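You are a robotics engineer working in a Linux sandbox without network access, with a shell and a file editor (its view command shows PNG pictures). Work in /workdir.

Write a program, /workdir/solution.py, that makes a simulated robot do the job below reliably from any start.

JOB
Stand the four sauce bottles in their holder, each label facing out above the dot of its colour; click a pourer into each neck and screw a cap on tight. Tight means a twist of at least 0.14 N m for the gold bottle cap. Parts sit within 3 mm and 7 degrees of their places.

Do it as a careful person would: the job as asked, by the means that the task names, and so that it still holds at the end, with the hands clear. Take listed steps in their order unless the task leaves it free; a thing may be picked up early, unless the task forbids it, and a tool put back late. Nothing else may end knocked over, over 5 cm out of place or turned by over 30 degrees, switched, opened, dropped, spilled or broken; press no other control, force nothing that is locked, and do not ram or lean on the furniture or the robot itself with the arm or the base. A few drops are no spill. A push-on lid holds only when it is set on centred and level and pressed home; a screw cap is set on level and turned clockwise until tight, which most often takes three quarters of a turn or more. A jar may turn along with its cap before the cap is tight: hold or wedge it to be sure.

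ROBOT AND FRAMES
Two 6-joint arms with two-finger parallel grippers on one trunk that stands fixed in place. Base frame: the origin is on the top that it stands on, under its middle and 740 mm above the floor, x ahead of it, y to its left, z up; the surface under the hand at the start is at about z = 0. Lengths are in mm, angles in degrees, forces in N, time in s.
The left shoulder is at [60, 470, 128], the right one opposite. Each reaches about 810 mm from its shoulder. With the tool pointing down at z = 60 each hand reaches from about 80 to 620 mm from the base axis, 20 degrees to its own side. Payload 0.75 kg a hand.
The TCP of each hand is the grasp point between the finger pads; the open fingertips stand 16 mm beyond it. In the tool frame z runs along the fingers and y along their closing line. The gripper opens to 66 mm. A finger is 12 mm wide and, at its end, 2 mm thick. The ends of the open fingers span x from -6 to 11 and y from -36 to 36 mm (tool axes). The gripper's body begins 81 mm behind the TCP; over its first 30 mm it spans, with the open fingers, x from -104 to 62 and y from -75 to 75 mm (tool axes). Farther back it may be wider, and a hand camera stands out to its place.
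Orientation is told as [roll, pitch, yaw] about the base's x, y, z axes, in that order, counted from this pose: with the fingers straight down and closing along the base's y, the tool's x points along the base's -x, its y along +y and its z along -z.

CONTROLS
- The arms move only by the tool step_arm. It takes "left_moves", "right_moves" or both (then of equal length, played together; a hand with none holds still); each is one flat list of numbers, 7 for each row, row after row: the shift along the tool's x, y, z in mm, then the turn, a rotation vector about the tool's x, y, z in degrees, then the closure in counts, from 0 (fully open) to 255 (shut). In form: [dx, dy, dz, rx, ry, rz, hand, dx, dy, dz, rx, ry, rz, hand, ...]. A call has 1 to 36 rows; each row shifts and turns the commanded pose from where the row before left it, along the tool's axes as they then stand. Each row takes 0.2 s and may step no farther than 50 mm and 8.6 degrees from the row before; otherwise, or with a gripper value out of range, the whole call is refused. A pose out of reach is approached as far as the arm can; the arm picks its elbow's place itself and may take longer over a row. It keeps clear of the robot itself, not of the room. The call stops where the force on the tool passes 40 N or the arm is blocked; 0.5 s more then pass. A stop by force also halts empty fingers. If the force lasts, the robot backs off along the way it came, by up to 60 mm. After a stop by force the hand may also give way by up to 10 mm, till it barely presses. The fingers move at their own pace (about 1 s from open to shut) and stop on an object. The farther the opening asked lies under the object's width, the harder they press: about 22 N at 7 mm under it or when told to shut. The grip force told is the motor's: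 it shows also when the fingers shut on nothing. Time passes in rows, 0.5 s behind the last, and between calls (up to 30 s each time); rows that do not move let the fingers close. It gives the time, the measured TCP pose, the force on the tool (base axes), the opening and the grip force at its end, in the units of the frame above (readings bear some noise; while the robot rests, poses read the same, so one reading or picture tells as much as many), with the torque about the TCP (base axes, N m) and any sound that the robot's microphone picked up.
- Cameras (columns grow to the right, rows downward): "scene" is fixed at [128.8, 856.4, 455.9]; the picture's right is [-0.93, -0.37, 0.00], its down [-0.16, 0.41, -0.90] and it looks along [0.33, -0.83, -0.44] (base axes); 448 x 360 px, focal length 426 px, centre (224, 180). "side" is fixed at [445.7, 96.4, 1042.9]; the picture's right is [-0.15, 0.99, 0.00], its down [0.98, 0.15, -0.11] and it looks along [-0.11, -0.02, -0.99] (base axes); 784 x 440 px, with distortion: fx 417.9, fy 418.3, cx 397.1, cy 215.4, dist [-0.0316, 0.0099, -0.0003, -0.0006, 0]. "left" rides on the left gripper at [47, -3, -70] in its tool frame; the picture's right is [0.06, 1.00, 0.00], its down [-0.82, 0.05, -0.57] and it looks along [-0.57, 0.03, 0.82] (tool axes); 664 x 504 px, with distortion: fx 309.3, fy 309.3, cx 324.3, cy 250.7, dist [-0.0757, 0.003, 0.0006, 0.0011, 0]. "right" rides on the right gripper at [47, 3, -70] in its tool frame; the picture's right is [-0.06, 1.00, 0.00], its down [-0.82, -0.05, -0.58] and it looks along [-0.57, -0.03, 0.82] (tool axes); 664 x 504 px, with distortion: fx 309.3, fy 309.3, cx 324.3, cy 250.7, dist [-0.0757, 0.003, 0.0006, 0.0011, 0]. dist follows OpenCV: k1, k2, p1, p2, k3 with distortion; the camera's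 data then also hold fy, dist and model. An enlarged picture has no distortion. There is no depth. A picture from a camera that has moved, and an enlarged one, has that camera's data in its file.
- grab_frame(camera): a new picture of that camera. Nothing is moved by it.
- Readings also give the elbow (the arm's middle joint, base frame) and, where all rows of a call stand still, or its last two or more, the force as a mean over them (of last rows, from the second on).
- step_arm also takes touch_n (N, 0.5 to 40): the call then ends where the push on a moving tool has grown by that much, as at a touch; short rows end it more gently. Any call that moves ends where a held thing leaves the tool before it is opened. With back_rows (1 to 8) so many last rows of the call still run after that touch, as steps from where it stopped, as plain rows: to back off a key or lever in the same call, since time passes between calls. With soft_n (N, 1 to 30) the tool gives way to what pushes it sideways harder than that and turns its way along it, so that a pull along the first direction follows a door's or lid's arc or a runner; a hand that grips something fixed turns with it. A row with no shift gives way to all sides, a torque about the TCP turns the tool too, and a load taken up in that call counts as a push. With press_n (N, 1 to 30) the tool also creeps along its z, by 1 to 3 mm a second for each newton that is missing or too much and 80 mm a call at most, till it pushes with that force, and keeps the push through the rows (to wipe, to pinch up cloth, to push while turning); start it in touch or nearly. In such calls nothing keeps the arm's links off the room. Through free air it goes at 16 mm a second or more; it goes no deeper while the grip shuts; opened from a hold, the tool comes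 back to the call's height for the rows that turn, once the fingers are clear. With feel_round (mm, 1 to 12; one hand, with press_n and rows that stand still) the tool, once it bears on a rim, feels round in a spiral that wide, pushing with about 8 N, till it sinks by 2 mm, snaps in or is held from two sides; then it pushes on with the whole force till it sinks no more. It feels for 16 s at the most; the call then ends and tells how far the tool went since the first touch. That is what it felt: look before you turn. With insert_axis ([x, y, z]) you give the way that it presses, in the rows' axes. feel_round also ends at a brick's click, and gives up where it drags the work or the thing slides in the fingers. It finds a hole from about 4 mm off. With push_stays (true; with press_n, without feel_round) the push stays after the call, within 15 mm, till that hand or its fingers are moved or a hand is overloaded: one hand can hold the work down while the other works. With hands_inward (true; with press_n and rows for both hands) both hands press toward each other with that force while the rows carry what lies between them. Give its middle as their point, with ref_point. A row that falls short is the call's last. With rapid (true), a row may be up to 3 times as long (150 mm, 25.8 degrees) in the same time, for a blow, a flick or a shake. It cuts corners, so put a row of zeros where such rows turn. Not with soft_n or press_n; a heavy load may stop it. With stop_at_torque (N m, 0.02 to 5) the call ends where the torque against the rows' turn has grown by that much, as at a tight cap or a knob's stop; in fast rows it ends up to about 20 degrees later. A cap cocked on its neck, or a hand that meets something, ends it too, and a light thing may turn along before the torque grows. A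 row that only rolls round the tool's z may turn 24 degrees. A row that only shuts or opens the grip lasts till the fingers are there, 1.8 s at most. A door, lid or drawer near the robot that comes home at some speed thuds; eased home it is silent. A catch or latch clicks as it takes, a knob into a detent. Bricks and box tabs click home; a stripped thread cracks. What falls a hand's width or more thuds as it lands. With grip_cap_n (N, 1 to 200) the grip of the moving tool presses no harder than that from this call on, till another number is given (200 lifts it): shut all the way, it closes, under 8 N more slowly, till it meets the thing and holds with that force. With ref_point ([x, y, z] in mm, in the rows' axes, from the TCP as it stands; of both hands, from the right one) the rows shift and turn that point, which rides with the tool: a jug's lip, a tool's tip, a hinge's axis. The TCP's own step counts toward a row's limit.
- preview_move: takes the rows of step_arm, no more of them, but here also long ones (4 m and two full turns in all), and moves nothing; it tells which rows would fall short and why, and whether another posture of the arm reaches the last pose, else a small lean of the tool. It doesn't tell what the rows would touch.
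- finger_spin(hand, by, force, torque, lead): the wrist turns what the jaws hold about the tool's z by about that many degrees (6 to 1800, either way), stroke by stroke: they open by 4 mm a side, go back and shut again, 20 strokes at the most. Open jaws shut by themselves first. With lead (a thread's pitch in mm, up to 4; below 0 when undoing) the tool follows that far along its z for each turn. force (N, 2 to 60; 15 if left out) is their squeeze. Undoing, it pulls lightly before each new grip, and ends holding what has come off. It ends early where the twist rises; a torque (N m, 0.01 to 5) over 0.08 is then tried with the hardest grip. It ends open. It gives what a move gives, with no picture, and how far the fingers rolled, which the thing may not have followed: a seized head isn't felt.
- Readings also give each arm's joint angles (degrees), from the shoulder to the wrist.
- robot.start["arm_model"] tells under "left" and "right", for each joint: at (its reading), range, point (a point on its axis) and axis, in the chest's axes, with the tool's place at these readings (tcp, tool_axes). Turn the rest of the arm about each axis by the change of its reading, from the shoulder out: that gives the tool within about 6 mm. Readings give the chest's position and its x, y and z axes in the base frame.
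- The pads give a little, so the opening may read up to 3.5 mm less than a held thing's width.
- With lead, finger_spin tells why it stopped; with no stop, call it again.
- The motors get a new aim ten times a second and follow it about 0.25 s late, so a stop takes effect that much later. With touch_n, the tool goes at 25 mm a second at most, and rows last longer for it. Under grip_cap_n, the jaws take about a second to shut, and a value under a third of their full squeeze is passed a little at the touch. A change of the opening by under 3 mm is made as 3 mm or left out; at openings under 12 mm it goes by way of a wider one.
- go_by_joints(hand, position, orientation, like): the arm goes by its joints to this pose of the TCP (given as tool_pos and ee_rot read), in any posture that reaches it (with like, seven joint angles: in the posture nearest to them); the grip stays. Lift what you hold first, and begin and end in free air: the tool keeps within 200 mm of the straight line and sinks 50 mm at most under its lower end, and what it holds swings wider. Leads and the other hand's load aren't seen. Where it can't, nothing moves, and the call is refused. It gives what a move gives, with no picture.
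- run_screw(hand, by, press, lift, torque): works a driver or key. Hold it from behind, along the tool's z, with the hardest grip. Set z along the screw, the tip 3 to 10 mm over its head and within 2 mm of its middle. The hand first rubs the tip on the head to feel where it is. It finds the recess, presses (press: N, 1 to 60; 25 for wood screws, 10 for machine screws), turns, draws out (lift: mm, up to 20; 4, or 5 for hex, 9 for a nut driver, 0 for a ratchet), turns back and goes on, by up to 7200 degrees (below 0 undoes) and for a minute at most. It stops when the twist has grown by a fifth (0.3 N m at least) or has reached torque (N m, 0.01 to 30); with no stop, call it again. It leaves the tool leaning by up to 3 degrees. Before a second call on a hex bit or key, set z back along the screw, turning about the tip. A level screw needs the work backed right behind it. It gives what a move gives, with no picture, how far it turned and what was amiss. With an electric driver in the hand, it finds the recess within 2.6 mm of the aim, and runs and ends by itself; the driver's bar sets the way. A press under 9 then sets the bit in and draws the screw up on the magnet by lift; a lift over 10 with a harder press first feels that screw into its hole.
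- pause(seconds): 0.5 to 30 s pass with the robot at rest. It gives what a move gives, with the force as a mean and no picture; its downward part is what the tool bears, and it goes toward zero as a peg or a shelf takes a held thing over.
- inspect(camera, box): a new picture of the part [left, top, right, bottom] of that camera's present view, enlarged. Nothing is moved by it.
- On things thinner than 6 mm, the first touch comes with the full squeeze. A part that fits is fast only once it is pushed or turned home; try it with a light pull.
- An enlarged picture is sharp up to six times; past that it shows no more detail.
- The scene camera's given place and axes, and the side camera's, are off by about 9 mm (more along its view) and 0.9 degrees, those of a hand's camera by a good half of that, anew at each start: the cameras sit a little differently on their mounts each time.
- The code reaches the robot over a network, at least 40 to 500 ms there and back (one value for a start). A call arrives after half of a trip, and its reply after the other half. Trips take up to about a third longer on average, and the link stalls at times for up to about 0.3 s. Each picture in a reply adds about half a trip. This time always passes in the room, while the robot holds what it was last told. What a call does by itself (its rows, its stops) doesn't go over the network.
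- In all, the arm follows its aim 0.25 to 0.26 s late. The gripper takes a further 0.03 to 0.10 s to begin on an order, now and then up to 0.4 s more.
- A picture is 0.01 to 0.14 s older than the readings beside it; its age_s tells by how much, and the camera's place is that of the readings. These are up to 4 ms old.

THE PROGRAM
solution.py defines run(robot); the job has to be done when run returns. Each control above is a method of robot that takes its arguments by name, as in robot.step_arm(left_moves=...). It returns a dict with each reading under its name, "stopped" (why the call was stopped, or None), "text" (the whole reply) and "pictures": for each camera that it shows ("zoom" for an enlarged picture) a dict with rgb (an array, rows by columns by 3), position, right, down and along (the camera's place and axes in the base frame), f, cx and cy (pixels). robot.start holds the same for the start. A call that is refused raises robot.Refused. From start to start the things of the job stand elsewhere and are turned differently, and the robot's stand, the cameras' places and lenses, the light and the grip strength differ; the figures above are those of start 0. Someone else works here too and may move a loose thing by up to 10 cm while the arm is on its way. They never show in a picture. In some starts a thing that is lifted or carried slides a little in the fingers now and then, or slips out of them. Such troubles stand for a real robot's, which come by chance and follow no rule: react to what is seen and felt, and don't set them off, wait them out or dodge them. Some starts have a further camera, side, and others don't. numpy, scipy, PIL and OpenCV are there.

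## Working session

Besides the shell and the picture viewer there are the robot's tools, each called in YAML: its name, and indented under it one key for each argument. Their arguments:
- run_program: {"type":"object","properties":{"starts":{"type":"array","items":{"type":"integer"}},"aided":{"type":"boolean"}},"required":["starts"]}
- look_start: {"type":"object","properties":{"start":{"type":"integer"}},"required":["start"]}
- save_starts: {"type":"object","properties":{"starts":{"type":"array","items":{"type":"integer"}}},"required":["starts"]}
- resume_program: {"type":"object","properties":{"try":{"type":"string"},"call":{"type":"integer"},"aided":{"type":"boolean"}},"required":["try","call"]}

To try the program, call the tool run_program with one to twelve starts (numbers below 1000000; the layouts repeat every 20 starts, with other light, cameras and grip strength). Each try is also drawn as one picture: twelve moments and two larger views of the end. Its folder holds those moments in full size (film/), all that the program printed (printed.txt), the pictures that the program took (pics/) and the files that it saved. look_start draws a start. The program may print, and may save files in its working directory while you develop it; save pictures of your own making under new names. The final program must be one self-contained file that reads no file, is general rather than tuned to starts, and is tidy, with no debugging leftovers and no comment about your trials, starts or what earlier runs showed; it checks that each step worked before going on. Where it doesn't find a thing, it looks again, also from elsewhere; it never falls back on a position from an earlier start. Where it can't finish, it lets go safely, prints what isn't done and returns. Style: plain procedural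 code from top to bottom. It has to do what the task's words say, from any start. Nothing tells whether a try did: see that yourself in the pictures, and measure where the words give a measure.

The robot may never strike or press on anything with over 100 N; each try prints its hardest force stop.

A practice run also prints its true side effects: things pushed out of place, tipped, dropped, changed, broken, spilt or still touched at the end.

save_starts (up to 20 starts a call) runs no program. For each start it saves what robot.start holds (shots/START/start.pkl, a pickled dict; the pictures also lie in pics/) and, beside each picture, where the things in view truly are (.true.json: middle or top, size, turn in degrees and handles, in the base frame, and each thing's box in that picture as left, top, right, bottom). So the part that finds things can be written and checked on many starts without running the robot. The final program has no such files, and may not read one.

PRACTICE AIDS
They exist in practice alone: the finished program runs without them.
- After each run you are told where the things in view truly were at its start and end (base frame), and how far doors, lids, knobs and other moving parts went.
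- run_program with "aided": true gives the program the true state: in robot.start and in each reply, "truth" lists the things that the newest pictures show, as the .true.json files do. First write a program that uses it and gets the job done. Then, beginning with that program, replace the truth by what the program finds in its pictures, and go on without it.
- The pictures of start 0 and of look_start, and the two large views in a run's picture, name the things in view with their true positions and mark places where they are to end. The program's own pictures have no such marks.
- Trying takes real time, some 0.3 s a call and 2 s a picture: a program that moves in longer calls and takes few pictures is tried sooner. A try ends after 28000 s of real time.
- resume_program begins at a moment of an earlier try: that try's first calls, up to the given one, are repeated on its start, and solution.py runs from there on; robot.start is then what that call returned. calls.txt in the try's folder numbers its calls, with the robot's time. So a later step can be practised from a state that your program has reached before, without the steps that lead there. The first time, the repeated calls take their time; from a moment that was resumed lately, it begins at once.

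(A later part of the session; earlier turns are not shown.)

run_program:
  starts: [97,117,76,102,81,75,60,73,44,51,48,59]
  aided: true

```text
start 97: the program ran to its end; ended at 1306 s after 615 calls; force stops 0; side effects: none; picture: runs/024_start97/film.png
truly, at the start (base frame, mm): oak bottle holder middle [389.0, 32.0, 16.0], turned 146.0 degrees; chocolate sauce bottle middle [576.0, -173.0, 52.0], turned -112.0 degrees; raspberry sauce bottle middle [438.0, 367.0, 52.0], turned -59.0 degrees; lemon sauce bottle middle [383.0, -149.0, 52.0], turned -20.0 degrees; blueberry sauce bottle middle [525.0, 420.0, 52.0], turned 109.0 degrees; white pourer middle [212.0, 368.0, 12.0], turned -2.0 degrees; white pourer middle [250.0, 187.0, 12.0], turned 69.0 degrees; white pourer middle [438.0, 188.0, 12.0], turned 11.0 degrees; white pourer middle [266.0, 314.0, 12.0], turned -148.0 degrees; gold bottle cap middle [481.0, -132.0, 16.0], turned -155.0 degrees; gold bottle cap middle [523.0, -263.0, 16.0], turned -70.0 degrees; gold bottle cap middle [469.0, -206.0, 16.0], turned -98.0 degrees; gold bottle cap middle [161.0, -70.0, 16.0], turned -161.0 degrees; bottling leaflet middle [658.0, 118.0, 133.0], turned -91.0 degrees
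truly, at the end (base frame, mm): oak bottle holder middle [376.0, 21.0, 16.0], turned 139.0 degrees; chocolate sauce bottle middle [347.0, 45.0, 62.0], turned 139.0 degrees; raspberry sauce bottle middle [404.0, -3.0, 62.0], turned 137.0 degrees; lemon sauce bottle middle [459.0, -52.0, 62.0], turned 137.0 degrees; blueberry sauce bottle middle [292.0, 94.0, 62.0], turned 139.0 degrees; white pourer middle [347.0, 45.0, 117.0], turned 134.0 degrees; white pourer middle [459.0, -52.0, 117.0], turned 12.0 degrees; white pourer middle [404.0, -3.0, 117.0], turned -55.0 degrees; white pourer middle [292.0, 94.0, 117.0], turned -13.0 degrees; gold bottle cap middle [292.0, 94.0, 116.0], turned 70.0 degrees; gold bottle cap middle [404.0, -3.0, 116.0], turned 117.0 degrees; gold bottle cap middle [459.0, -52.0, 116.0], turned 82.0 degrees; gold bottle cap middle [347.0, 45.0, 116.0], turned -40.0 degrees
Done: four bottles stand in the holder, with pourers clicked in and caps tight.
troubles: ['a cap is not where it was']

start 117: the program ran to its end; ended at 1159 s after 579 calls; force stops 0; side effects: none; picture: runs/024_start117/film.png
truly, at the start (base frame, mm): oak bottle holder middle [389.0, 32.0, 16.0], turned 146.0 degrees; chocolate sauce bottle middle [576.0, -173.0, 52.0], turned -112.0 degrees; raspberry sauce bottle middle [438.0, 367.0, 52.0], turned -59.0 degrees; lemon sauce bottle middle [384.0, -149.0, 52.0], turned -20.0 degrees; blueberry sauce bottle middle [524.0, 421.0, 52.0], turned 109.0 degrees; white pourer middle [212.0, 368.0, 12.0], turned -2.0 degrees; white pourer middle [249.0, 187.0, 12.0], turned 69.0 degrees; white pourer middle [437.0, 188.0, 12.0], turned 11.0 degrees; white pourer middle [266.0, 314.0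, 12.0], turned -148.0 degrees; gold bottle cap middle [481.0, -132.0, 16.0], turned -155.0 degrees; gold bottle cap middle [523.0, -263.0, 16.0], turned -70.0 degrees; gold bottle cap middle [469.0, -206.0, 16.0], turned -98.0 degrees; gold bottle cap middle [161.0, -70.0, 16.0], turned -161.0 degrees; bottling leaflet middle [658.0, 118.0, 133.0], turned -91.0 degrees
truly, at the end (base frame, mm): oak bottle holder middle [372.0, 16.0, 16.0], turned 139.0 degrees; chocolate sauce bottle middle [456.0, -57.0, 62.0], turned 138.0 degrees; raspberry sauce bottle middle [400.0, -9.0, 62.0], turned 138.0 degrees; lemon sauce bottle middle [344.0, 40.0, 62.0], turned 139.0 degrees; blueberry sauce bottle middle [288.0, 87.0, 62.0], turned 139.0 degrees; white pourer middle [344.0, 40.0, 117.0], turned 135.0 degrees; white pourer middle [456.0, -57.0, 117.0], turned 13.0 degrees; white pourer middle [400.0, -9.0, 117.0], turned -53.0 degrees; white pourer middle [288.0, 87.0, 117.0], turned -12.0 degrees; gold bottle cap middle [288.0, 87.0, 116.0], turned 26.0 degrees; gold bottle cap middle [400.0, -9.0, 116.0], turned 118.0 degrees; gold bottle cap middle [456.0, -57.0, 116.0], turned 82.0 degrees; gold bottle cap middle [344.0, 40.0, 116.0], turned -25.0 degrees
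Done: four bottles stand in the holder, with pourers clicked in and caps tight.
troubles: []

start 76: the program ran to its end; ended at 1220 s after 593 calls; force stops 0; side effects: none; picture: runs/024_start76/film.png
truly, at the start (base frame, mm): oak bottle holder middle [222.0, -17.0, 16.0], turned -4.0 degrees; chocolate sauce bottle middle [441.0, -401.0, 52.0], turned -54.0 degrees; raspberry sauce bottle middle [259.0, 97.0, 52.0], turned -77.0 degrees; lemon sauce bottle middle [168.0, -303.0, 52.0], turned 66.0 degrees; blueberry sauce bottle middle [97.0, 257.0, 52.0], turned 26.0 degrees; white pourer middle [228.0, 170.0, 12.0], turned -41.0 degrees; white pourer middle [375.0, 255.0, 12.0], turned 107.0 degrees; white pourer middle [300.0, 250.0, 12.0], turned 162.0 degrees; white pourer middle [132.0, 126.0, 12.0], turned -75.0 degrees; gold bottle cap middle [316.0, -295.0, 16.0], turned -141.0 degrees; gold bottle cap middle [211.0, -207.0, 16.0], turned 93.0 degrees; gold bottle cap middle [353.0, -382.0, 16.0], turned 31.0 degrees; gold bottle cap middle [126.0, -171.0, 16.0], turned -134.0 degrees; bottling leaflet middle [537.0, -7.0, 133.0], turned -88.0 degrees
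truly, at the end (base frame, mm): oak bottle holder middle [230.0, -11.0, 16.0], turned -8.0 degrees; chocolate sauce bottle middle [121.0, 5.0, 62.0], turned -8.0 degrees; raspberry sauce bottle middle [193.0, -5.0, 62.0], turned -9.0 degrees; lemon sauce bottle middle [267.0, -16.0, 62.0], turned -7.0 degrees; blueberry sauce bottle middle [340.0, -27.0, 62.0], turned -10.0 degrees; white pourer middle [340.0, -27.0, 117.0], turned -28.0 degrees; white pourer middle [121.0, 5.0, 117.0], turned -79.0 degrees; white pourer middle [193.0, -5.0, 117.0], turned -44.0 degrees; white pourer middle [267.0, -16.0, 117.0], turned -83.0 degrees; gold bottle cap middle [267.0, -16.0, 116.0], turned 77.0 degrees; gold bottle cap middle [340.0, -27.0, 116.0], turned -90.0 degrees; gold bottle cap middle [193.0, -5.0, 116.0], turned -90.0 degrees; gold bottle cap middle [121.0, 5.0, 116.0], turned 55.0 degrees
Not done: putting the holder back - troubles: a pourer is not where it was; a bottle leans in its pocket; a bottle leans in its pocket; a bottle leans in its pocket
troubles: ['a pourer is not where it was', 'a bottle leans in its pocket', 'a bottle leans in its pocket', 'a bottle leans in its pocket']

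start 102: the program ran to its end; ended at 1233 s after 589 calls; force stops 0; side effects: none; picture: runs/024_start102/film.png
truly, at the start (base frame, mm): oak bottle holder middle [171.0, 112.0, 16.0], turned -1.0 degrees; chocolate sauce bottle middle [187.0, -353.0, 52.0], turned -65.0 degrees; raspberry sauce bottle middle [510.0, 341.0, 52.0], turned -9.0 degrees; lemon sauce bottle middle [547.0, -321.0, 52.0], turned 50.0 degrees; blueberry sauce bottle middle [463.0, 201.0, 52.0], turned 132.0 degrees; white pourer middle [457.0, 4.0, 12.0], turned -152.0 degrees; white pourer middle [220.0, 237.0, 12.0], turned -147.0 degrees; white pourer middle [322.0, -93.0, 12.0], turned -121.0 degrees; white pourer middle [383.0, 307.0, 12.0], turned 101.0 degrees; gold bottle cap middle [289.0, -4.0, 16.0], turned 139.0 degrees; gold bottle cap middle [301.0, -266.0, 16.0], turned 0.0 degrees; gold bottle cap middle [373.0, -32.0, 16.0], turned 26.0 degrees; gold bottle cap middle [164.0, -44.0, 16.0], turned -152.0 degrees; bottling leaflet middle [608.0, -38.0, 133.0], turned -91.0 degrees
truly, at the end (base frame, mm): oak bottle holder middle [185.0, 119.0, 16.0], turned -11.0 degrees; chocolate sauce bottle middle [77.0, 141.0, 62.0], turned -11.0 degrees; raspberry sauce bottle middle [149.0, 126.0, 62.0], turned -13.0 degrees; lemon sauce bottle middle [222.0, 110.0, 62.0], turned -12.0 degrees; blueberry sauce bottle middle [294.0, 96.0, 62.0], turned -13.0 degrees; white pourer middle [222.0, 110.0, 117.0], turned 55.0 degrees; white pourer middle [149.0, 126.0, 117.0], turned 112.0 degrees; white pourer middle [294.0, 96.0, 117.0], turned -123.0 degrees; white pourer middle [77.0, 141.0, 117.0], turned -106.0 degrees; gold bottle cap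 middle [77.0, 141.0, 116.0], turned 164.0 degrees; gold bottle cap middle [294.0, 96.0, 116.0], turned 168.0 degrees; gold bottle cap middle [222.0, 110.0, 116.0], turned -158.0 degrees; gold bottle cap middle [149.0, 126.0, 116.0], turned -81.0 degrees
Done: four bottles stand in the holder, with pourers clicked in and caps tight.
troubles: []

start 81: the program ran to its end; ended at 978 s after 478 calls; force stops 0; side effects: none; picture: runs/024_start81/film.png
truly, at the start (base frame, mm): oak bottle holder middle [424.0, 87.0, 16.0], turned 119.0 degrees; chocolate sauce bottle middle [202.0, 48.0, 52.0], turned -87.0 degrees; raspberry sauce bottle middle [300.0, 453.0, 52.0], turned 93.0 degrees; lemon sauce bottle middle [390.0, -310.0, 52.0], turned 21.0 degrees; blueberry sauce bottle middle [419.0, 349.0, 52.0], turned 111.0 degrees; white pourer middle [285.0, 70.0, 12.0], turned -4.0 degrees; white pourer middle [199.0, 103.0, 12.0], turned -73.0 degrees; white pourer middle [176.0, 161.0, 12.0], turned -136.0 degrees; white pourer middle [271.0, 391.0, 12.0], turned -173.0 degrees; gold bottle cap middle [191.0, -130.0, 16.0], turned -29.0 degrees; gold bottle cap middle [337.0, -133.0, 16.0], turned 164.0 degrees; gold bottle cap middle [430.0, -167.0, 16.0], turned 126.0 degrees; gold bottle cap middle [186.0, -234.0, 16.0], turned -17.0 degrees; bottling leaflet middle [645.0, 122.0, 133.0], turned -90.0 degrees
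truly, at the end (base frame, mm): oak bottle holder middle [377.0, 21.0, 16.0], turned 118.0 degrees; chocolate sauce bottle middle [429.0, -77.0, 62.0], turned 117.0 degrees; raspberry sauce bottle middle [394.0, -11.0, 62.0], turned 118.0 degrees; lemon sauce bottle middle [360.0, 54.0, 62.0], turned 117.0 degrees; blueberry sauce bottle middle [326.0, 120.0, 62.0], turned 118.0 degrees; white pourer middle [429.0, -77.0, 117.0], turned 170.0 degrees; white pourer middle [394.0, -11.0, 117.0], turned 65.0 degrees; white pourer middle [326.0, 120.0, 117.0], turned 44.0 degrees; white pourer middle [360.0, 54.0, 117.0], turned -33.0 degrees; gold bottle cap middle [394.0, -11.0, 122.0], turned 171.0 degrees; gold bottle cap middle [337.0, -133.0, 16.0], turned 164.0 degrees; gold bottle cap middle [430.0, -167.0, 16.0], turned 126.0 degrees; gold bottle cap middle [429.0, -77.0, 116.0], turned 129.0 degrees
Traceback (most recent call last):
  File "solution.py", line 2131, in run
    plain_run(spy)
    ~~~~~~~~~^^^^^
  File "solution.py", line 1989, in run
    persist(job, advance, kind, slots)
    ~~~~~~~^^^^^^^^^^^^^^^^^^^^^^^^^^^
  File "solution.py", line 2067, in g
    r = f(*a, **k)
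  File "solution.py", line 1953, in persist
    action(job, *arguments)
    ~~~~~~^^^^^^^^^^^^^^^^^
  File "solution.py", line 1914, in advance
    resume_cap(job, slot)
    ~~~~~~~~~~^^^^^^^^^^^
  File "solution.py", line 1867, in resume_cap
    travel(job, arm, way_down(arm, make_grip('cap'), cap.p, unwound_yaw(arm, cap.p), 40))
    ~~~~~~^^^^^^^^^^^^^^^^^^^^^^^^^^^^^^^^^^^^^^^^^^^^^^^^^^^^^^^^^^^^^^^^^^^^^^^^^^^^^^^
  File "solution.py", line 641, in travel
    here, there = arm.q, path[0]
                         ~~~~^^^
TypeError: 'NoneType' object is not subscriptable

troubles: ['a holder is not where it was', 'no way was found to fetch a pourer', 'no way was found to fetch a pourer', 'a cap is not where it was']

start 75: the program ran to its end; ended at 1524 s after 613 calls; force stops 0; side effects: none; picture: runs/024_start75/film.png
truly, at the start (base frame, mm): oak bottle holder middle [427.0, -33.0, 16.0], turned -87.0 degrees; chocolate sauce bottle middle [181.0, -164.0, 52.0], turned 91.0 degrees; raspberry sauce bottle middle [353.0, 313.0, 52.0], turned -74.0 degrees; lemon sauce bottle middle [220.0, 0.0, 52.0], turned 51.0 degrees; blueberry sauce bottle middle [282.0, 170.0, 52.0], turned 42.0 degrees; white pourer middle [590.0, 399.0, 12.0], turned -83.0 degrees; white pourer middle [455.0, 275.0, 12.0], turned 167.0 degrees; white pourer middle [296.0, 63.0, 12.0], turned 115.0 degrees; white pourer middle [540.0, 278.0, 12.0], turned 90.0 degrees; gold bottle cap middle [507.0, -4.0, 16.0], turned 97.0 degrees; gold bottle cap middle [517.0, -314.0, 16.0], turned 10.0 degrees; gold bottle cap middle [280.0, -323.0, 16.0], turned -119.0 degrees; gold bottle cap middle [335.0, -188.0, 16.0], turned 166.0 degrees; bottling leaflet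 middle [645.0, 12.0, 133.0], turned -91.0 degrees
truly, at the end (base frame, mm): oak bottle holder middle [356.0, 69.0, 16.0], turned -92.0 degrees; chocolate sauce bottle middle [360.0, 180.0, 62.0], turned -94.0 degrees; raspberry sauce bottle middle [357.0, 106.0, 62.0], turned -95.0 degrees; lemon sauce bottle middle [354.0, 32.0, 62.0], turned -94.0 degrees; blueberry sauce bottle middle [352.0, -41.0, 62.0], turned -93.0 degrees; white pourer middle [357.0, 106.0, 117.0], turned 30.0 degrees; white pourer middle [360.0, 180.0, 117.0], turned -62.0 degrees; white pourer middle [352.0, -41.0, 117.0], turned 109.0 degrees; white pourer middle [354.0, 32.0, 117.0], turned -166.0 degrees; gold bottle cap middle [360.0, 180.0, 116.0], turned -118.0 degrees; gold bottle cap middle [354.0, 32.0, 116.0], turned 61.0 degrees; gold bottle cap middle [352.0, -41.0, 116.0], turned 64.0 degrees; gold bottle cap middle [357.0, 106.0, 116.0], turned 49.0 degrees
Done: four bottles stand in the holder, with pourers clicked in and caps tight.
troubles: ['a holder is not where it was']

start 60: the program ran to its end; ended at 1024 s after 492 calls; force stops 0; side effects: none; picture: runs/024_start60/film.png
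truly, at the start (base frame, mm): oak bottle holder middle [279.0, 168.0, 16.0], turned 5.0 degrees; chocolate sauce bottle middle [382.0, 41.0, 52.0], turned -35.0 degrees; raspberry sauce bottle middle [415.0, 331.0, 52.0], turned 150.0 degrees; lemon sauce bottle middle [423.0, -207.0, 52.0], turned -32.0 degrees; blueberry sauce bottle middle [668.0, 256.0, 52.0], turned -114.0 degrees; white pourer middle [203.0, 404.0, 12.0], turned -167.0 degrees; white pourer middle [548.0, 384.0, 12.0], turned 173.0 degrees; white pourer middle [486.0, 223.0, 12.0], turned 14.0 degrees; white pourer middle [332.0, 301.0, 12.0], turned -139.0 degrees; gold bottle cap middle [474.0, 54.0, 16.0], turned 38.0 degrees; gold bottle cap middle [381.0, -50.0, 16.0], turned 118.0 degrees; gold bottle cap middle [279.0, -246.0, 16.0], turned -43.0 degrees; gold bottle cap middle [311.0, -61.0, 16.0], turned -65.0 degrees; bottling leaflet middle [650.0, -4.0, 133.0], turned -93.0 degrees
truly, at the end (base frame, mm): oak bottle holder middle [279.0, 168.0, 16.0], turned 5.0 degrees; chocolate sauce bottle middle [169.0, 158.0, 62.0], turned 3.0 degrees; raspberry sauce bottle middle [242.0, 164.0, 62.0], turned 2.0 degrees; lemon sauce bottle middle [316.0, 171.0, 62.0], turned 4.0 degrees; blueberry sauce bottle middle [390.0, 177.0, 62.0], turned 3.0 degrees; white pourer middle [242.0, 164.0, 117.0], turned -40.0 degrees; white pourer middle [316.0, 171.0, 117.0], turned -62.0 degrees; white pourer middle [390.0, 177.0, 117.0], turned 71.0 degrees; white pourer middle [169.0, 158.0, 117.0], turned -23.0 degrees; gold bottle cap middle [169.0, 158.0, 116.0], turned -117.0 degrees; gold bottle cap middle [316.0, 171.0, 116.0], turned -75.0 degrees; gold bottle cap middle [390.0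, 177.0, 116.0], turned -171.0 degrees; gold bottle cap middle [242.0, 164.0, 116.0], turned 108.0 degrees
Done: four bottles stand in the holder, with pourers clicked in and caps tight.
troubles: ['there is no room for the hand at a cap', 'there is no room for the hand at a cap']

start 73: the program ran to its end; ended at 1071 s after 486 calls; force stops 0; side effects: none; picture: runs/024_start73/film.png
truly, at the start (base frame, mm): oak bottle holder middle [273.0, 7.0, 16.0], turned 19.0 degrees; chocolate sauce bottle middle [542.0, -233.0, 52.0], turned 23.0 degrees; raspberry sauce bottle middle [425.0, 401.0, 52.0], turned 46.0 degrees; lemon sauce bottle middle [302.0, -131.0, 52.0], turned -92.0 degrees; blueberry sauce bottle middle [337.0, 219.0, 52.0], turned 26.0 degrees; white pourer middle [471.0, 204.0, 12.0], turned -178.0 degrees; white pourer middle [359.0, 339.0, 12.0], turned 67.0 degrees; white pourer middle [186.0, 404.0, 12.0], turned -9.0 degrees; white pourer middle [496.0, 480.0, 12.0], turned 79.0 degrees; gold bottle cap middle [455.0, -295.0, 16.0], turned 48.0 degrees; gold bottle cap middle [305.0, -213.0, 16.0], turned -49.0 degrees; gold bottle cap middle [389.0, -275.0, 16.0], turned 130.0 degrees; gold bottle cap middle [493.0, -161.0, 16.0], turned 11.0 degrees; bottling leaflet middle [618.0, 153.0, 133.0], turned -90.0 degrees
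truly, at the end (base frame, mm): oak bottle holder middle [288.0, 7.0, 16.0], turned 31.0 degrees; chocolate sauce bottle middle [193.0, -50.0, 62.0], turned 29.0 degrees; raspberry sauce bottle middle [257.0, -13.0, 62.0], turned 29.0 degrees; lemon sauce bottle middle [320.0, 26.0, 62.0], turned 29.0 degrees; blueberry sauce bottle middle [384.0, 64.0, 62.0], turned 28.0 degrees; white pourer middle [384.0, 64.0, 117.0], turned -14.0 degrees; white pourer middle [257.0, -13.0, 117.0], turned -172.0 degrees; white pourer middle [193.0, -50.0, 117.0], turned -124.0 degrees; white pourer middle [320.0, 26.0, 117.0], turned 175.0 degrees; gold bottle cap middle [384.0, 64.0, 116.0], turned 138.0 degrees; gold bottle cap middle [193.0, -50.0, 116.0], turned 133.0 degrees; gold bottle cap middle [257.0, -13.0, 116.0], turned -25.0 degrees; gold bottle cap middle [320.0, 26.0, 116.0], turned 0.0 degrees
Done: four bottles stand in the holder, with pourers clicked in and caps tight.
troubles: []

start 44: the program ran to its end; ended at 1255 s after 580 calls; force stops 0; side effects: none; picture: runs/024_start44/film.png
truly, at the start (base frame, mm): oak bottle holder middle [261.0, 9.0, 16.0], turned 128.0 degrees; chocolate sauce bottle middle [432.0, -107.0, 52.0], turned -103.0 degrees; raspberry sauce bottle middle [344.0, 215.0, 52.0], turned -67.0 degrees; lemon sauce bottle middle [280.0, -362.0, 52.0], turned -157.0 degrees; blueberry sauce bottle middle [101.0, 203.0, 52.0], turned -154.0 degrees; white pourer middle [432.0, 69.0, 12.0], turned -162.0 degrees; white pourer middle [435.0, 283.0, 12.0], turned -8.0 degrees; white pourer middle [241.0, 236.0, 12.0], turned 75.0 degrees; white pourer middle [403.0, 350.0, 12.0], turned 171.0 degrees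; gold bottle cap middle [206.0, -192.0, 16.0], turned 16.0 degrees; gold bottle cap middle [300.0, -209.0, 16.0], turned -3.0 degrees; gold bottle cap middle [389.0, -230.0, 16.0], turned 104.0 degrees; gold bottle cap middle [91.0, -320.0, 16.0], turned -74.0 degrees; bottling leaflet middle [602.0, 15.0, 133.0], turned -92.0 degrees
truly, at the end (base frame, mm): oak bottle holder middle [261.0, 9.0, 16.0], turned 128.0 degrees; chocolate sauce bottle middle [328.0, -79.0, 62.0], turned 125.0 degrees; raspberry sauce bottle middle [284.0, -21.0, 62.0], turned 126.0 degrees; lemon sauce bottle middle [238.0, 38.0, 62.0], turned 125.0 degrees; blueberry sauce bottle middle [193.0, 97.0, 62.0], turned 125.0 degrees; white pourer middle [284.0, -21.0, 117.0], turned -110.0 degrees; white pourer middle [238.0, 38.0, 117.0], turned -148.0 degrees; white pourer middle [193.0, 97.0, 117.0], turned -120.0 degrees; gold bottle cap middle [328.0, -79.0, 116.0], turned 154.0 degrees; gold bottle cap middle [284.0, -21.0, 116.0], turned 175.0 degrees; gold bottle cap middle [238.0, 38.0, 116.0], turned 106.0 degrees; gold bottle cap middle [193.0, 97.0, 116.0], turned -91.0 degrees
Done: four bottles stand in the holder, with pourers clicked in and caps tight.
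troubles: ['a pourer is not where it was']

start 51: the program ran to its end; ended at 1233 s after 546 calls; force stops 0; side effects: none; picture: runs/024_start51/film.png
truly, at the start (base frame, mm): oak bottle holder middle [294.0, -69.0, 16.0], turned 170.0 degrees; chocolate sauce bottle middle [335.0, -446.0, 52.0], turned 150.0 degrees; raspberry sauce bottle middle [388.0, 160.0, 52.0], turned 156.0 degrees; lemon sauce bottle middle [440.0, -225.0, 52.0], turned -129.0 degrees; blueberry sauce bottle middle [402.0, 247.0, 52.0], turned 32.0 degrees; white pourer middle [450.0, 183.0, 12.0], turned -87.0 degrees; white pourer middle [612.0, 249.0, 12.0], turned 4.0 degrees; white pourer middle [162.0, 340.0, 12.0], turned 73.0 degrees; white pourer middle [284.0, 159.0, 12.0], turned 148.0 degrees; gold bottle cap middle [144.0, -248.0, 16.0], turned -26.0 degrees; gold bottle cap middle [267.0, -299.0, 16.0], turned 154.0 degrees; gold bottle cap middle [326.0, -168.0, 16.0], turned 171.0 degrees; gold bottle cap middle [248.0, -235.0, 16.0], turned 23.0 degrees; bottling leaflet middle [594.0, -49.0, 133.0], turned -86.0 degrees
truly, at the end (base frame, mm): oak bottle holder middle [292.0, -73.0, 16.0], turned 171.0 degrees; chocolate sauce bottle middle [402.0, -89.0, 62.0], turned 170.0 degrees; raspberry sauce bottle middle [329.0, -78.0, 62.0], turned 170.0 degrees; lemon sauce bottle middle [256.0, -67.0, 62.0], turned 169.0 degrees; blueberry sauce bottle middle [182.0, -56.0, 62.0], turned 169.0 degrees; white pourer middle [182.0, -56.0, 117.0], turned 70.0 degrees; white pourer middle [256.0, -67.0, 117.0], turned -31.0 degrees; white pourer middle [402.0, -89.0, 117.0], turned 24.0 degrees; gold bottle cap middle [402.0, -89.0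, 116.0], turned 105.0 degrees; gold bottle cap middle [329.0, -78.0, 116.0], turned 155.0 degrees; gold bottle cap middle [182.0, -56.0, 116.0], turned 102.0 degrees; gold bottle cap middle [256.0, -67.0, 116.0], turned -159.0 degrees
Done: four bottles stand in the holder, with pourers clicked in and caps tight.
troubles: []

start 48: the program ran to its end; ended at 1053 s after 477 calls; force stops 0; side effects: none; picture: runs/024_start48/film.png
truly, at the start (base frame, mm): oak bottle holder middle [375.0, -82.0, 16.0], turned 90.0 degrees; chocolate sauce bottle middle [413.0, -309.0, 52.0], turned -3.0 degrees; raspberry sauce bottle middle [148.0, 73.0, 52.0], turned 56.0 degrees; lemon sauce bottle middle [185.0, -105.0, 52.0], turned 172.0 degrees; blueberry sauce bottle middle [350.0, 128.0, 52.0], turned 47.0 degrees; white pourer middle [127.0, 247.0, 12.0], turned -169.0 degrees; white pourer middle [488.0, 246.0, 12.0], turned 84.0 degrees; white pourer middle [458.0, -81.0, 12.0], turned -165.0 degrees; white pourer middle [203.0, 212.0, 12.0], turned 52.0 degrees; gold bottle cap middle [266.0, -74.0, 16.0], turned 15.0 degrees; gold bottle cap middle [214.0, -224.0, 16.0], turned 16.0 degrees; gold bottle cap middle [485.0, -452.0, 16.0], turned -80.0 degrees; gold bottle cap middle [268.0, -267.0, 16.0], turned 3.0 degrees; bottling leaflet middle [604.0, -120.0, 133.0], turned -92.0 degrees
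truly, at the end (base frame, mm): oak bottle holder middle [376.0, -83.0, 16.0], turned 90.0 degrees; chocolate sauce bottle middle [375.0, -194.0, 62.0], turned 88.0 degrees; raspberry sauce bottle middle [376.0, -120.0, 62.0], turned 88.0 degrees; lemon sauce bottle middle [376.0, -46.0, 62.0], turned 89.0 degrees; blueberry sauce bottle middle [376.0, 28.0, 62.0], turned 88.0 degrees; white pourer middle [376.0, -120.0, 117.0], turned -77.0 degrees; white pourer middle [376.0, -46.0, 117.0], turned 176.0 degrees; white pourer middle [375.0, -194.0, 117.0], turned -113.0 degrees; white pourer middle [376.0, 28.0, 117.0], turned -154.0 degrees; gold bottle cap middle [376.0, 28.0, 116.0], turned -93.0 degrees; gold bottle cap middle [376.0, -120.0, 116.0], turned 163.0 degrees; gold bottle cap middle [376.0, -46.0, 116.0], turned 134.0 degrees; gold bottle cap middle [375.0, -194.0, 116.0], turned -142.0 degrees
Done: four bottles stand in the holder, with pourers clicked in and caps tight.
troubles: []

start 59: the program ran to its end; ended at 1105 s after 487 calls; force stops 0; side effects: none; picture: runs/024_start59/film.png
truly, at the start (base frame, mm): oak bottle holder middle [375.0, 170.0, 16.0], turned 92.0 degrees; chocolate sauce bottle middle [313.0, -83.0, 52.0], turned 72.0 degrees; raspberry sauce bottle middle [484.0, 469.0, 52.0], turned -94.0 degrees; lemon sauce bottle middle [478.0, 108.0, 52.0], turned 95.0 degrees; blueberry sauce bottle middle [352.0, 420.0, 52.0], turned -108.0 degrees; white pourer middle [214.0, 300.0, 12.0], turned -158.0 degrees; white pourer middle [234.0, 424.0, 12.0], turned -36.0 degrees; white pourer middle [262.0, 136.0, 12.0], turned -63.0 degrees; white pourer middle [263.0, 530.0, 12.0], turned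 102.0 degrees; gold bottle cap middle [228.0, -24.0, 16.0], turned 44.0 degrees; gold bottle cap middle [334.0, -204.0, 16.0], turned -49.0 degrees; gold bottle cap middle [537.0, -136.0, 16.0], turned 77.0 degrees; gold bottle cap middle [467.0, -125.0, 16.0], turned 44.0 degrees; bottling leaflet middle [640.0, 139.0, 133.0], turned -94.0 degrees
truly, at the end (base frame, mm): oak bottle holder middle [375.0, 170.0, 16.0], turned 92.0 degrees; chocolate sauce bottle middle [380.0, 59.0, 62.0], turned 91.0 degrees; raspberry sauce bottle middle [377.0, 132.0, 62.0], turned 91.0 degrees; lemon sauce bottle middle [374.0, 207.0, 62.0], turned 91.0 degrees; blueberry sauce bottle middle [371.0, 280.0, 62.0], turned 92.0 degrees; white pourer middle [374.0, 207.0, 117.0], turned 10.0 degrees; white pourer middle [380.0, 59.0, 117.0], turned 90.0 degrees; white pourer middle [371.0, 280.0, 117.0], turned -159.0 degrees; white pourer middle [377.0, 132.0, 117.0], turned -160.0 degrees; gold bottle cap middle [380.0, 59.0, 116.0], turned -133.0 degrees; gold bottle cap middle [374.0, 207.0, 116.0], turned 162.0 degrees; gold bottle cap middle [371.0, 280.0, 116.0], turned -96.0 degrees; gold bottle cap middle [377.0, 132.0, 116.0], turned -53.0 degrees
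Done: four bottles stand in the holder, with pourers clicked in and caps tight.
troubles: []
```

```bash
cd /workdir && ls && wc -l src/*.py && grep -n -i -E "dots|label|colour|tint" runs/024_start97/say.txt | head -40
```

```text
dev
mk.sh
pics
runs
shots
solution.py
src
start0
view
  143 src/a_base.py
  296 src/b_pic.py
  368 src/c_move.py
  159 src/d1_fit.py
  242 src/d2_see.py
  225 src/e_plan.py
  565 src/f_job.py
 1998 total
3:47 dots 145.55 [2 1 0 3]
13:68 label [443.45 365.7    0.  ] [ 0.6 -0.6 -0.6 -0.6] [1.28 0.22] err [2.1 0.9 0. ] tilt 0 dyaw 0
14:71 label [ 578.23 -176.86   -0.  ] [ 0.55 -0.54  0.    0.  ] [ 0.5  -0.18] err [-1.1 -1.7 -0. ] tilt 0 dyaw -2
15:76 label [530.57 417.95   0.  ] [ 0.   -0.6  -1.2  -0.51] [0.25 0.38] err [2.2 0.1 0. ] tilt 0 dyaw 2
16:79 label [ 386.45 -151.35    0.  ] [ 0.36  0.    0.   -0.6 ] [ 0.35 -1.39] err [ 0.1 -0.2  0. ] tilt 0 dyaw -2
31:106 label [269.72  67.01   6.04] [ 0.81 -0.6   0.    0.  ] [-0.16  0.68] err [-0.6 -2.8 -4. ] tilt 0 dyaw 0
45:131 label [424.3  -88.54  10.24] [ 0.53 -0.6   0.    0.  ] [ 0.37 -1.2 ] err [-0.   1.6  0.2] tilt 0 dyaw -1
68:173 label [320.76  15.52   8.37] [ 0.85 -0.6   0.    0.  ] [ 0.47 -0.12] err [-0.6 -1.3 -1.6] tilt 0 dyaw 0
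91:216 label [371.06 -39.78   8.68] [ 0.85 -0.6   0.    0.  ] [1.33 0.26] err [-2.3 -3.6 -1.3] tilt 0 dyaw -1
```

```bash
cd /workdir && cat src/d2_see.py
```

```text
# ---------------------------------------------------------------- finding the parts

def spot_leaflet(views):
    """The leaflet tent, by the white front of its footprint."""
    plan, best = votes(views, 2, is_white) - votes(views, 2, is_table), (.6, None, None)
    for yaw in np.arange(-45, 46, 1.5) * DEG:
        x, y = stencil(85, CELL, yaw)
        inner, outer = ((x > -rim) & (x < 100) & (abs(y) < LEAFLET_HALF + rim) for rim in (0, 18))
        score = stands_out(plan, inner & ((x < 18) | (abs(y) > LEAFLET_HALF - 18)), outer & ~inner)
        if score.max() > best[0]:
            best = score.max(), GRID.reshape(-1, 3)[score.argmax()], yaw
    return [] if best[1] is None else [make_thing('leaflet', *best[1:])]


def spot_walls(views):
    """Bounds for the hands: the table's far edge, and a little way beyond either side."""
    table = votes(views, 0, is_table) > .6
    return [make_thing('wall', heading(yaw) * (np.percentile((table * (GRID @ heading(yaw))).max(axis), 80) + beyond + 200), yaw)
            for yaw, axis, beyond in ((0, 0, 0), (np.pi / 2, 1, 80), (-np.pi / 2, 1, 80))]


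def steepest(views, point):
    return sorted((view for view in views if shows(view, point)), key=lambda view: apart(view.p, point))[:3]


def confirm_part(views, kind, p):
    """The part that stands near p, if one of the steepest views shows its outline."""
    views = steepest(views, p + UP * SHAPES[kind][-1][3])
    fits = [fit for fit in (seek_part(view, kind, p, 15) for view in views) if fit and fit.score > CLEAR_MATCH[kind]]
    if not fits:
        return None
    fit = max(fits, key=lambda fit: fit.score - apart(fit.view.p, p) / 1000)
    part = make_thing(kind, fit.p, bottle_yaw(views, fit.p) if kind == 'bottle' else 0.)
    part.score = fit.score
    return part


def likely_places(views):
    """The score, kind and place of whatever may be a part, the likeliest first.

    A part is where no view sees through to the table and many views show its colour.
    """
    def solid(*heights):
        return np.min([np.clip(1 - votes(views, height, is_table) / .5, 0, 1) for height in heights], 0)

    radius = np.hypot(*stencil(22, CELL))
    within = (GRID[..., 0] > 40) & (abs(GRID[..., 1]) < 610) & (np.hypot(GRID[..., 0] - 60, abs(GRID[..., 1]) - 470) < 760)
    plans = [('bottle', solid(25, 50, 75), 17, 33, 45), ('bottle', solid(12, 32), 17, 54, 66),
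             ('cap', np.minimum(votes(views, 12, is_gold), votes(views, 26, is_gold)) * solid(16), 13, 22, 30),
             ('pourer', votes(views, 11, is_white) * solid(11), 11, 17, 24)]
    places = []
    for kind, plan, core, near, far in plans:
        score = cv2.GaussianBlur(stands_out(plan, radius < core, (radius > near) & (radius < far)), (0, 0), .8)
        peaks = (score >= cv2.dilate(score, (radius < near).astype('u1'))) & (score > .2) & within
        places += [(value, kind, p) for value, p in zip(score[peaks], GRID[peaks])]
    return sorted(places, key=lambda place: -place[0])


# ---------------------------------------------------------------- fallen parts

# What shows of each part, as round or square sections about its middle: half width, power, bottom, top.
BODIES = {'bottle': [(19, 6, -47, 24), (13, 2, 37, 52)], 'cap': [(16.3, 2, -16, 16)],
          'pourer': [(9.2, 2, -11.5, -2.5), (13, 2, -2.5, -.5), (5.9, 2, -.5, 11.5)]}
# The tilts in degrees at which each part can rest, with the height of its middle.
RESTS = {'bottle': {0: 52., 90: 21.5}, 'cap': {0: 16., 90: 16.3, 180: 16.},
         'pourer': {0: 11.5, 63: 12.5, 117: 11., 180: 11.5}}


def silhouette(kind, R, distance, cell):
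    """The cells that a part covers, seen from this far along z."""
    mask = np.zeros((91, 91), 'u1')
    for half, power, low, high in BODIES[kind]:
        points = np.vstack([contour(half, power, 24)[0] + UP * height for height in (low, high)]) @ R.T
        flat = points[:, 1::-1] * distance / (distance - points[:, 2:]) / cell + 45
        cv2.fillConvexPoly(mask, cv2.convexHull((16 * flat).astype('i4')), 1, shift=4)
    return mask


def fit_silhouettes(view, kind, middle, reach, poses):
    """For each yaw and tilt, how well a part's silhouette stands out from the table, and where on the line of sight."""
    cell, axes = SHAPES[kind][-1][3] / 50, swing(UP, unit(view.p - middle))
    x, y = stencil(45 + int(reach / cell), cell)
    grid = middle + np.dstack([x, y, 0 * x]) @ axes.T
    rgb = sample(view.rgb, project(view, grid))
    plan, scores, places = np.where(np.isfinite(rgb[..., 1]), ~is_table(rgb), .5), [], []
    for yaw, tilt in poses:
        inner = silhouette(kind, axes.T @ about_z(yaw) @ about_y(tilt * DEG), np.linalg.norm(view.p - middle), cell)
        score = stands_out(plan, inner > 0, cv2.dilate(inner, np.ones((11, 11), 'u1')) > 0)[45:-45, 45:-45]
        scores.append(score.max())
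        places.append(grid[45:-45, 45:-45].reshape(-1, 3)[score.argmax()])
    return np.array(scores), np.array(places)


def shows_hole(view, kind, p):
    """How clearly a view shows the hole at the upper end of a pourer or cap that stands near p."""
    hole = circle(3.3, 23, 20, DIM) if kind == 'pourer' else circle(13.6, 32, 40, DIM)
    places = p * [1, 1, 0] + np.array(list(product(np.arange(-5, 6) / 2, np.arange(-5, 6) / 2, (0,))))
    return match(shrunk(view, p), lambda eye: [hole], places, np.eye(3)).max()


def ribbing(view, middle, yaw):
    """How ribbed the half of a lying cap is that points toward yaw."""
    angles = np.linspace(-.9, .9, 70)[:, None, None]
    strip = 16.3 * (np.cos(angles) * UP + np.sin(angles) * heading(yaw + np.pi / 2)) + np.outer(range(6, 12), heading(yaw))
    shade = np.log(sample(view.rgb, project(view, middle + strip))[..., 1])
    return np.nan_to_num(abs(np.diff(shade.mean(1), 2)).mean())


def tell_rest(views, kind, p, step):
    """How well the best pose for a part near p fits these views, and its place, yaw (to step degrees) and tilt."""
    if not views:
        return 0., p, 0., 0
    middle, size = p + UP * min(RESTS[kind].values()), SHAPES[kind][-1][3]
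    poses = [(yaw * DEG, tilt) for tilt in RESTS[kind] for yaw in range(0, 360 if tilt % 180 else 90, max(step, 23 * (tilt % 180 == 0)))]
    fits = [fit_silhouettes(view, kind, middle, 10 + size / 4, poses) for view in views]
    scores = np.mean([fit[0] for fit in fits], 0)
    yaw, tilt = poses[scores.argmax()]
    rays = [fit[1][scores.argmax()] - view.p for fit, view in zip(fits, views)]
    middles = [view.p + ray * (RESTS[kind][tilt] - view.p[2]) / ray[2] for ray, view in zip(rays, views)]
    if kind != 'bottle':
        if np.mean([shows_hole(view, kind, middle) for view, middle in zip(views, middles)]) > .5:
            tilt = 180 if kind == 'cap' else 0
        elif tilt % 180 == 0:
            tilt = 0 if kind == 'cap' else 180
        elif kind == 'cap':
            yaw = max(yaw, yaw + np.pi, key=lambda yaw: sum(ribbing(*seen, yaw) for seen in zip(views, middles)))
    return scores.max(), np.mean(middles, 0) * [1, 1, 0], yaw, tilt


def examine(job, kind, p):
    """Look closely at a place from three sides; gives the part that stands or lies there, or None."""
    arm = min(job.arms, key=lambda arm: apart(arm.shoulder, p))
    views = [look_down(job, arm, p + UP * 20, 290, ROUND_FROM_FRONT, aside, slant, 1.3 * SHAPES[kind][-1][3])
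             for aside, slant in ((-.7, 0), (0, .7), (.7, 0))]
    views = [view for view in views if view]
    score, p, yaw, tilt = tell_rest(views, kind, p, 6)
    if score < .6:
        return None
    if tilt == 0:
        return confirm_part(views, kind, p)
    part = make_thing('fallen ' + kind, p, yaw)
    part.upright, part.tilt, part.height, part.round = kind, tilt, RESTS[kind][tilt], tilt == 180
    return part


# ---------------------------------------------------------------- colours and labels

COLOURS = ('brown', 'red', 'yellow', 'blue')
# Red and blue tint of each colour: for the sauce against the table, for the dot against the wood.
SAUCE_TINTS = np.array([[.45, -.05], [1.1, .15], [.35, -1.35], [.15, .5]])
DOT_TINTS = np.array([[.04, .16], [.7, .4], [-.05, -.8], [-.5, .9]])


def sharpness(job, eye, point, out, spare):
    """How well an upright face at this point shows from an eye, in pixels for each mm of its height."""
    return 309 * max((eye - point) @ out, 0) / np.sum((eye - point) ** 2) * in_sight(job, eye, point[None], spare)


def read_dots(job, views):
    """Turn the holder's yaw so that its dots are on its -y side, and give each slot its colour."""
    holder, R = job.holder, about_z(job.holder.yaw)
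    patch = np.array(list(product((-3, 0, 3, -20, -17, 17, 20), (0,), (-2, 0, 2)))) @ R.T
    seen = np.full((2, 4, 3), np.nan)
    for (face, side), k in product(enumerate((-1, 1)), range(4)):
        dot = holder.p + R @ [-side * POCKETS[k], side * HOLDER_HALF[1], 16]

        def worth(eye):
            return sharpness(job, eye, dot, R[:, 1] * side, holder)

        def quality(view):
            return worth(view.p) * view.f[0] / 309 * shows(view, dot + patch)

        if max(map(quality, views)) < .2 and not (face and np.nanmax(abs(seen[0]), initial=0) > .5):
            views = views + [view for view in [look_sideways(job, dot, 110, worth)] if view]
        view = max(views, key=quality)
        if quality(view) > .12:
            colours = np.log(sample(view.rgb, project(view, dot + patch)[None])[0])
            seen[face, k] = np.median(colours[:9], 0) - np.median(colours[9:], 0)
    face = np.nansum(np.linalg.norm(seen, axis=2) - .2, 1).argmax()
    dots = seen[face][:, ::2] - seen[face][:, 1:2]
    order = min(permutations(range(4)), key=lambda order: np.nansum((dots - DOT_TINTS[list(order)]) ** 2))
    holder.yaw += np.pi * face
    job.slots = [Record(x=x, colour=colour, parts={}, done=[]) for x, colour in zip(POCKETS, order)]


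def bottle_faces(bottle):
    """The middle and the outward direction of each face, beginning with its -y side."""
    return [(bottle.p + out * 21.5 + UP * 53, out) for out in (heading(bottle.yaw + k * np.pi / 2) for k in (-1, 0, 1, 2))]


def weigh_faces(job, view, bottle):
    """Add to each face what this view tells for its bearing the label: lines of print, or none."""
    down, across = stencil(50, .5)
    for k, (middle, out) in enumerate(bottle_faces(bottle)):
        if sharpness(job, view.p, middle, out, bottle) > .2:
            face = sample(view.rgb, project(view, middle - UP * down[..., None] + np.cross(UP, out) * across[..., None]))
            fine, coarse = (cv2.GaussianBlur(face[:, 32:69, 1].mean(1), (1, 0), 0, sigmaY=size).ravel() for size in (1.5, 4))
            bottle.faces[k] += np.nan_to_num(np.clip(np.log10(np.std((fine - coarse)[12:-8]) / .018), -.6, .6))


def sauce_tint(view, p):
    """The red and blue tint of the most colourful part of a bottle."""
    across = unit(np.cross(UP, view.p - p))
    points = p + np.array([across * side + UP * height for side, height in product(range(-14, 15, 2), range(20, 72, 2))])
    tint = np.column_stack(tints(sample(view.rgb, project(view, points)[None])[0]))
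    strength = np.linalg.norm(tint, axis=1)
    return np.median(tint[strength >= np.nanpercentile(strength, 75)], 0)


def label_is_known(bottle):
    return np.diff(np.sort(bottle.faces))[-1] > .3


def read_label(job, bottle):
    """Look at a bottle from the side till it is clear which face bears the label, as far as it can be seen there.

    The bottle's yaw is then turned to put the label on its -y side.
    """
    eyes, misses = [], 0

    def worth(eye):
        shown = [sharpness(job, eye, middle, out, bottle) for (middle, out), weight
                 in zip(bottle_faces(bottle), bottle.faces) if weight > bottle.faces.max() - .2]
        return sum(min(value, .5) for value in shown if value > .25) * all(apart(eye, old) > 70 for old in eyes)

    while not label_is_known(bottle) and len(eyes) < 5:
        view = look_sideways(job, bottle.p + UP * 55, 68, worth)
        if view is None:
            break
        eyes.append(view.p)
        fit = seek_part(view, 'bottle', bottle.p, 14)
        misses += fit is None
        if misses == 2:
            raise Lost('a bottle is not where it was')
        if fit:
            bottle.p, bottle.tint = fit.p, sauce_tint(view, fit.p)
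            bottle.yaw += wrap(bottle_yaw([view], fit.p) - bottle.yaw, np.pi / 2)
            weigh_faces(job, view, bottle)
    face = bottle.faces.argmax()
    bottle.yaw, bottle.faces = bottle.yaw + face * np.pi / 2, np.roll(bottle.faces, -face)
```

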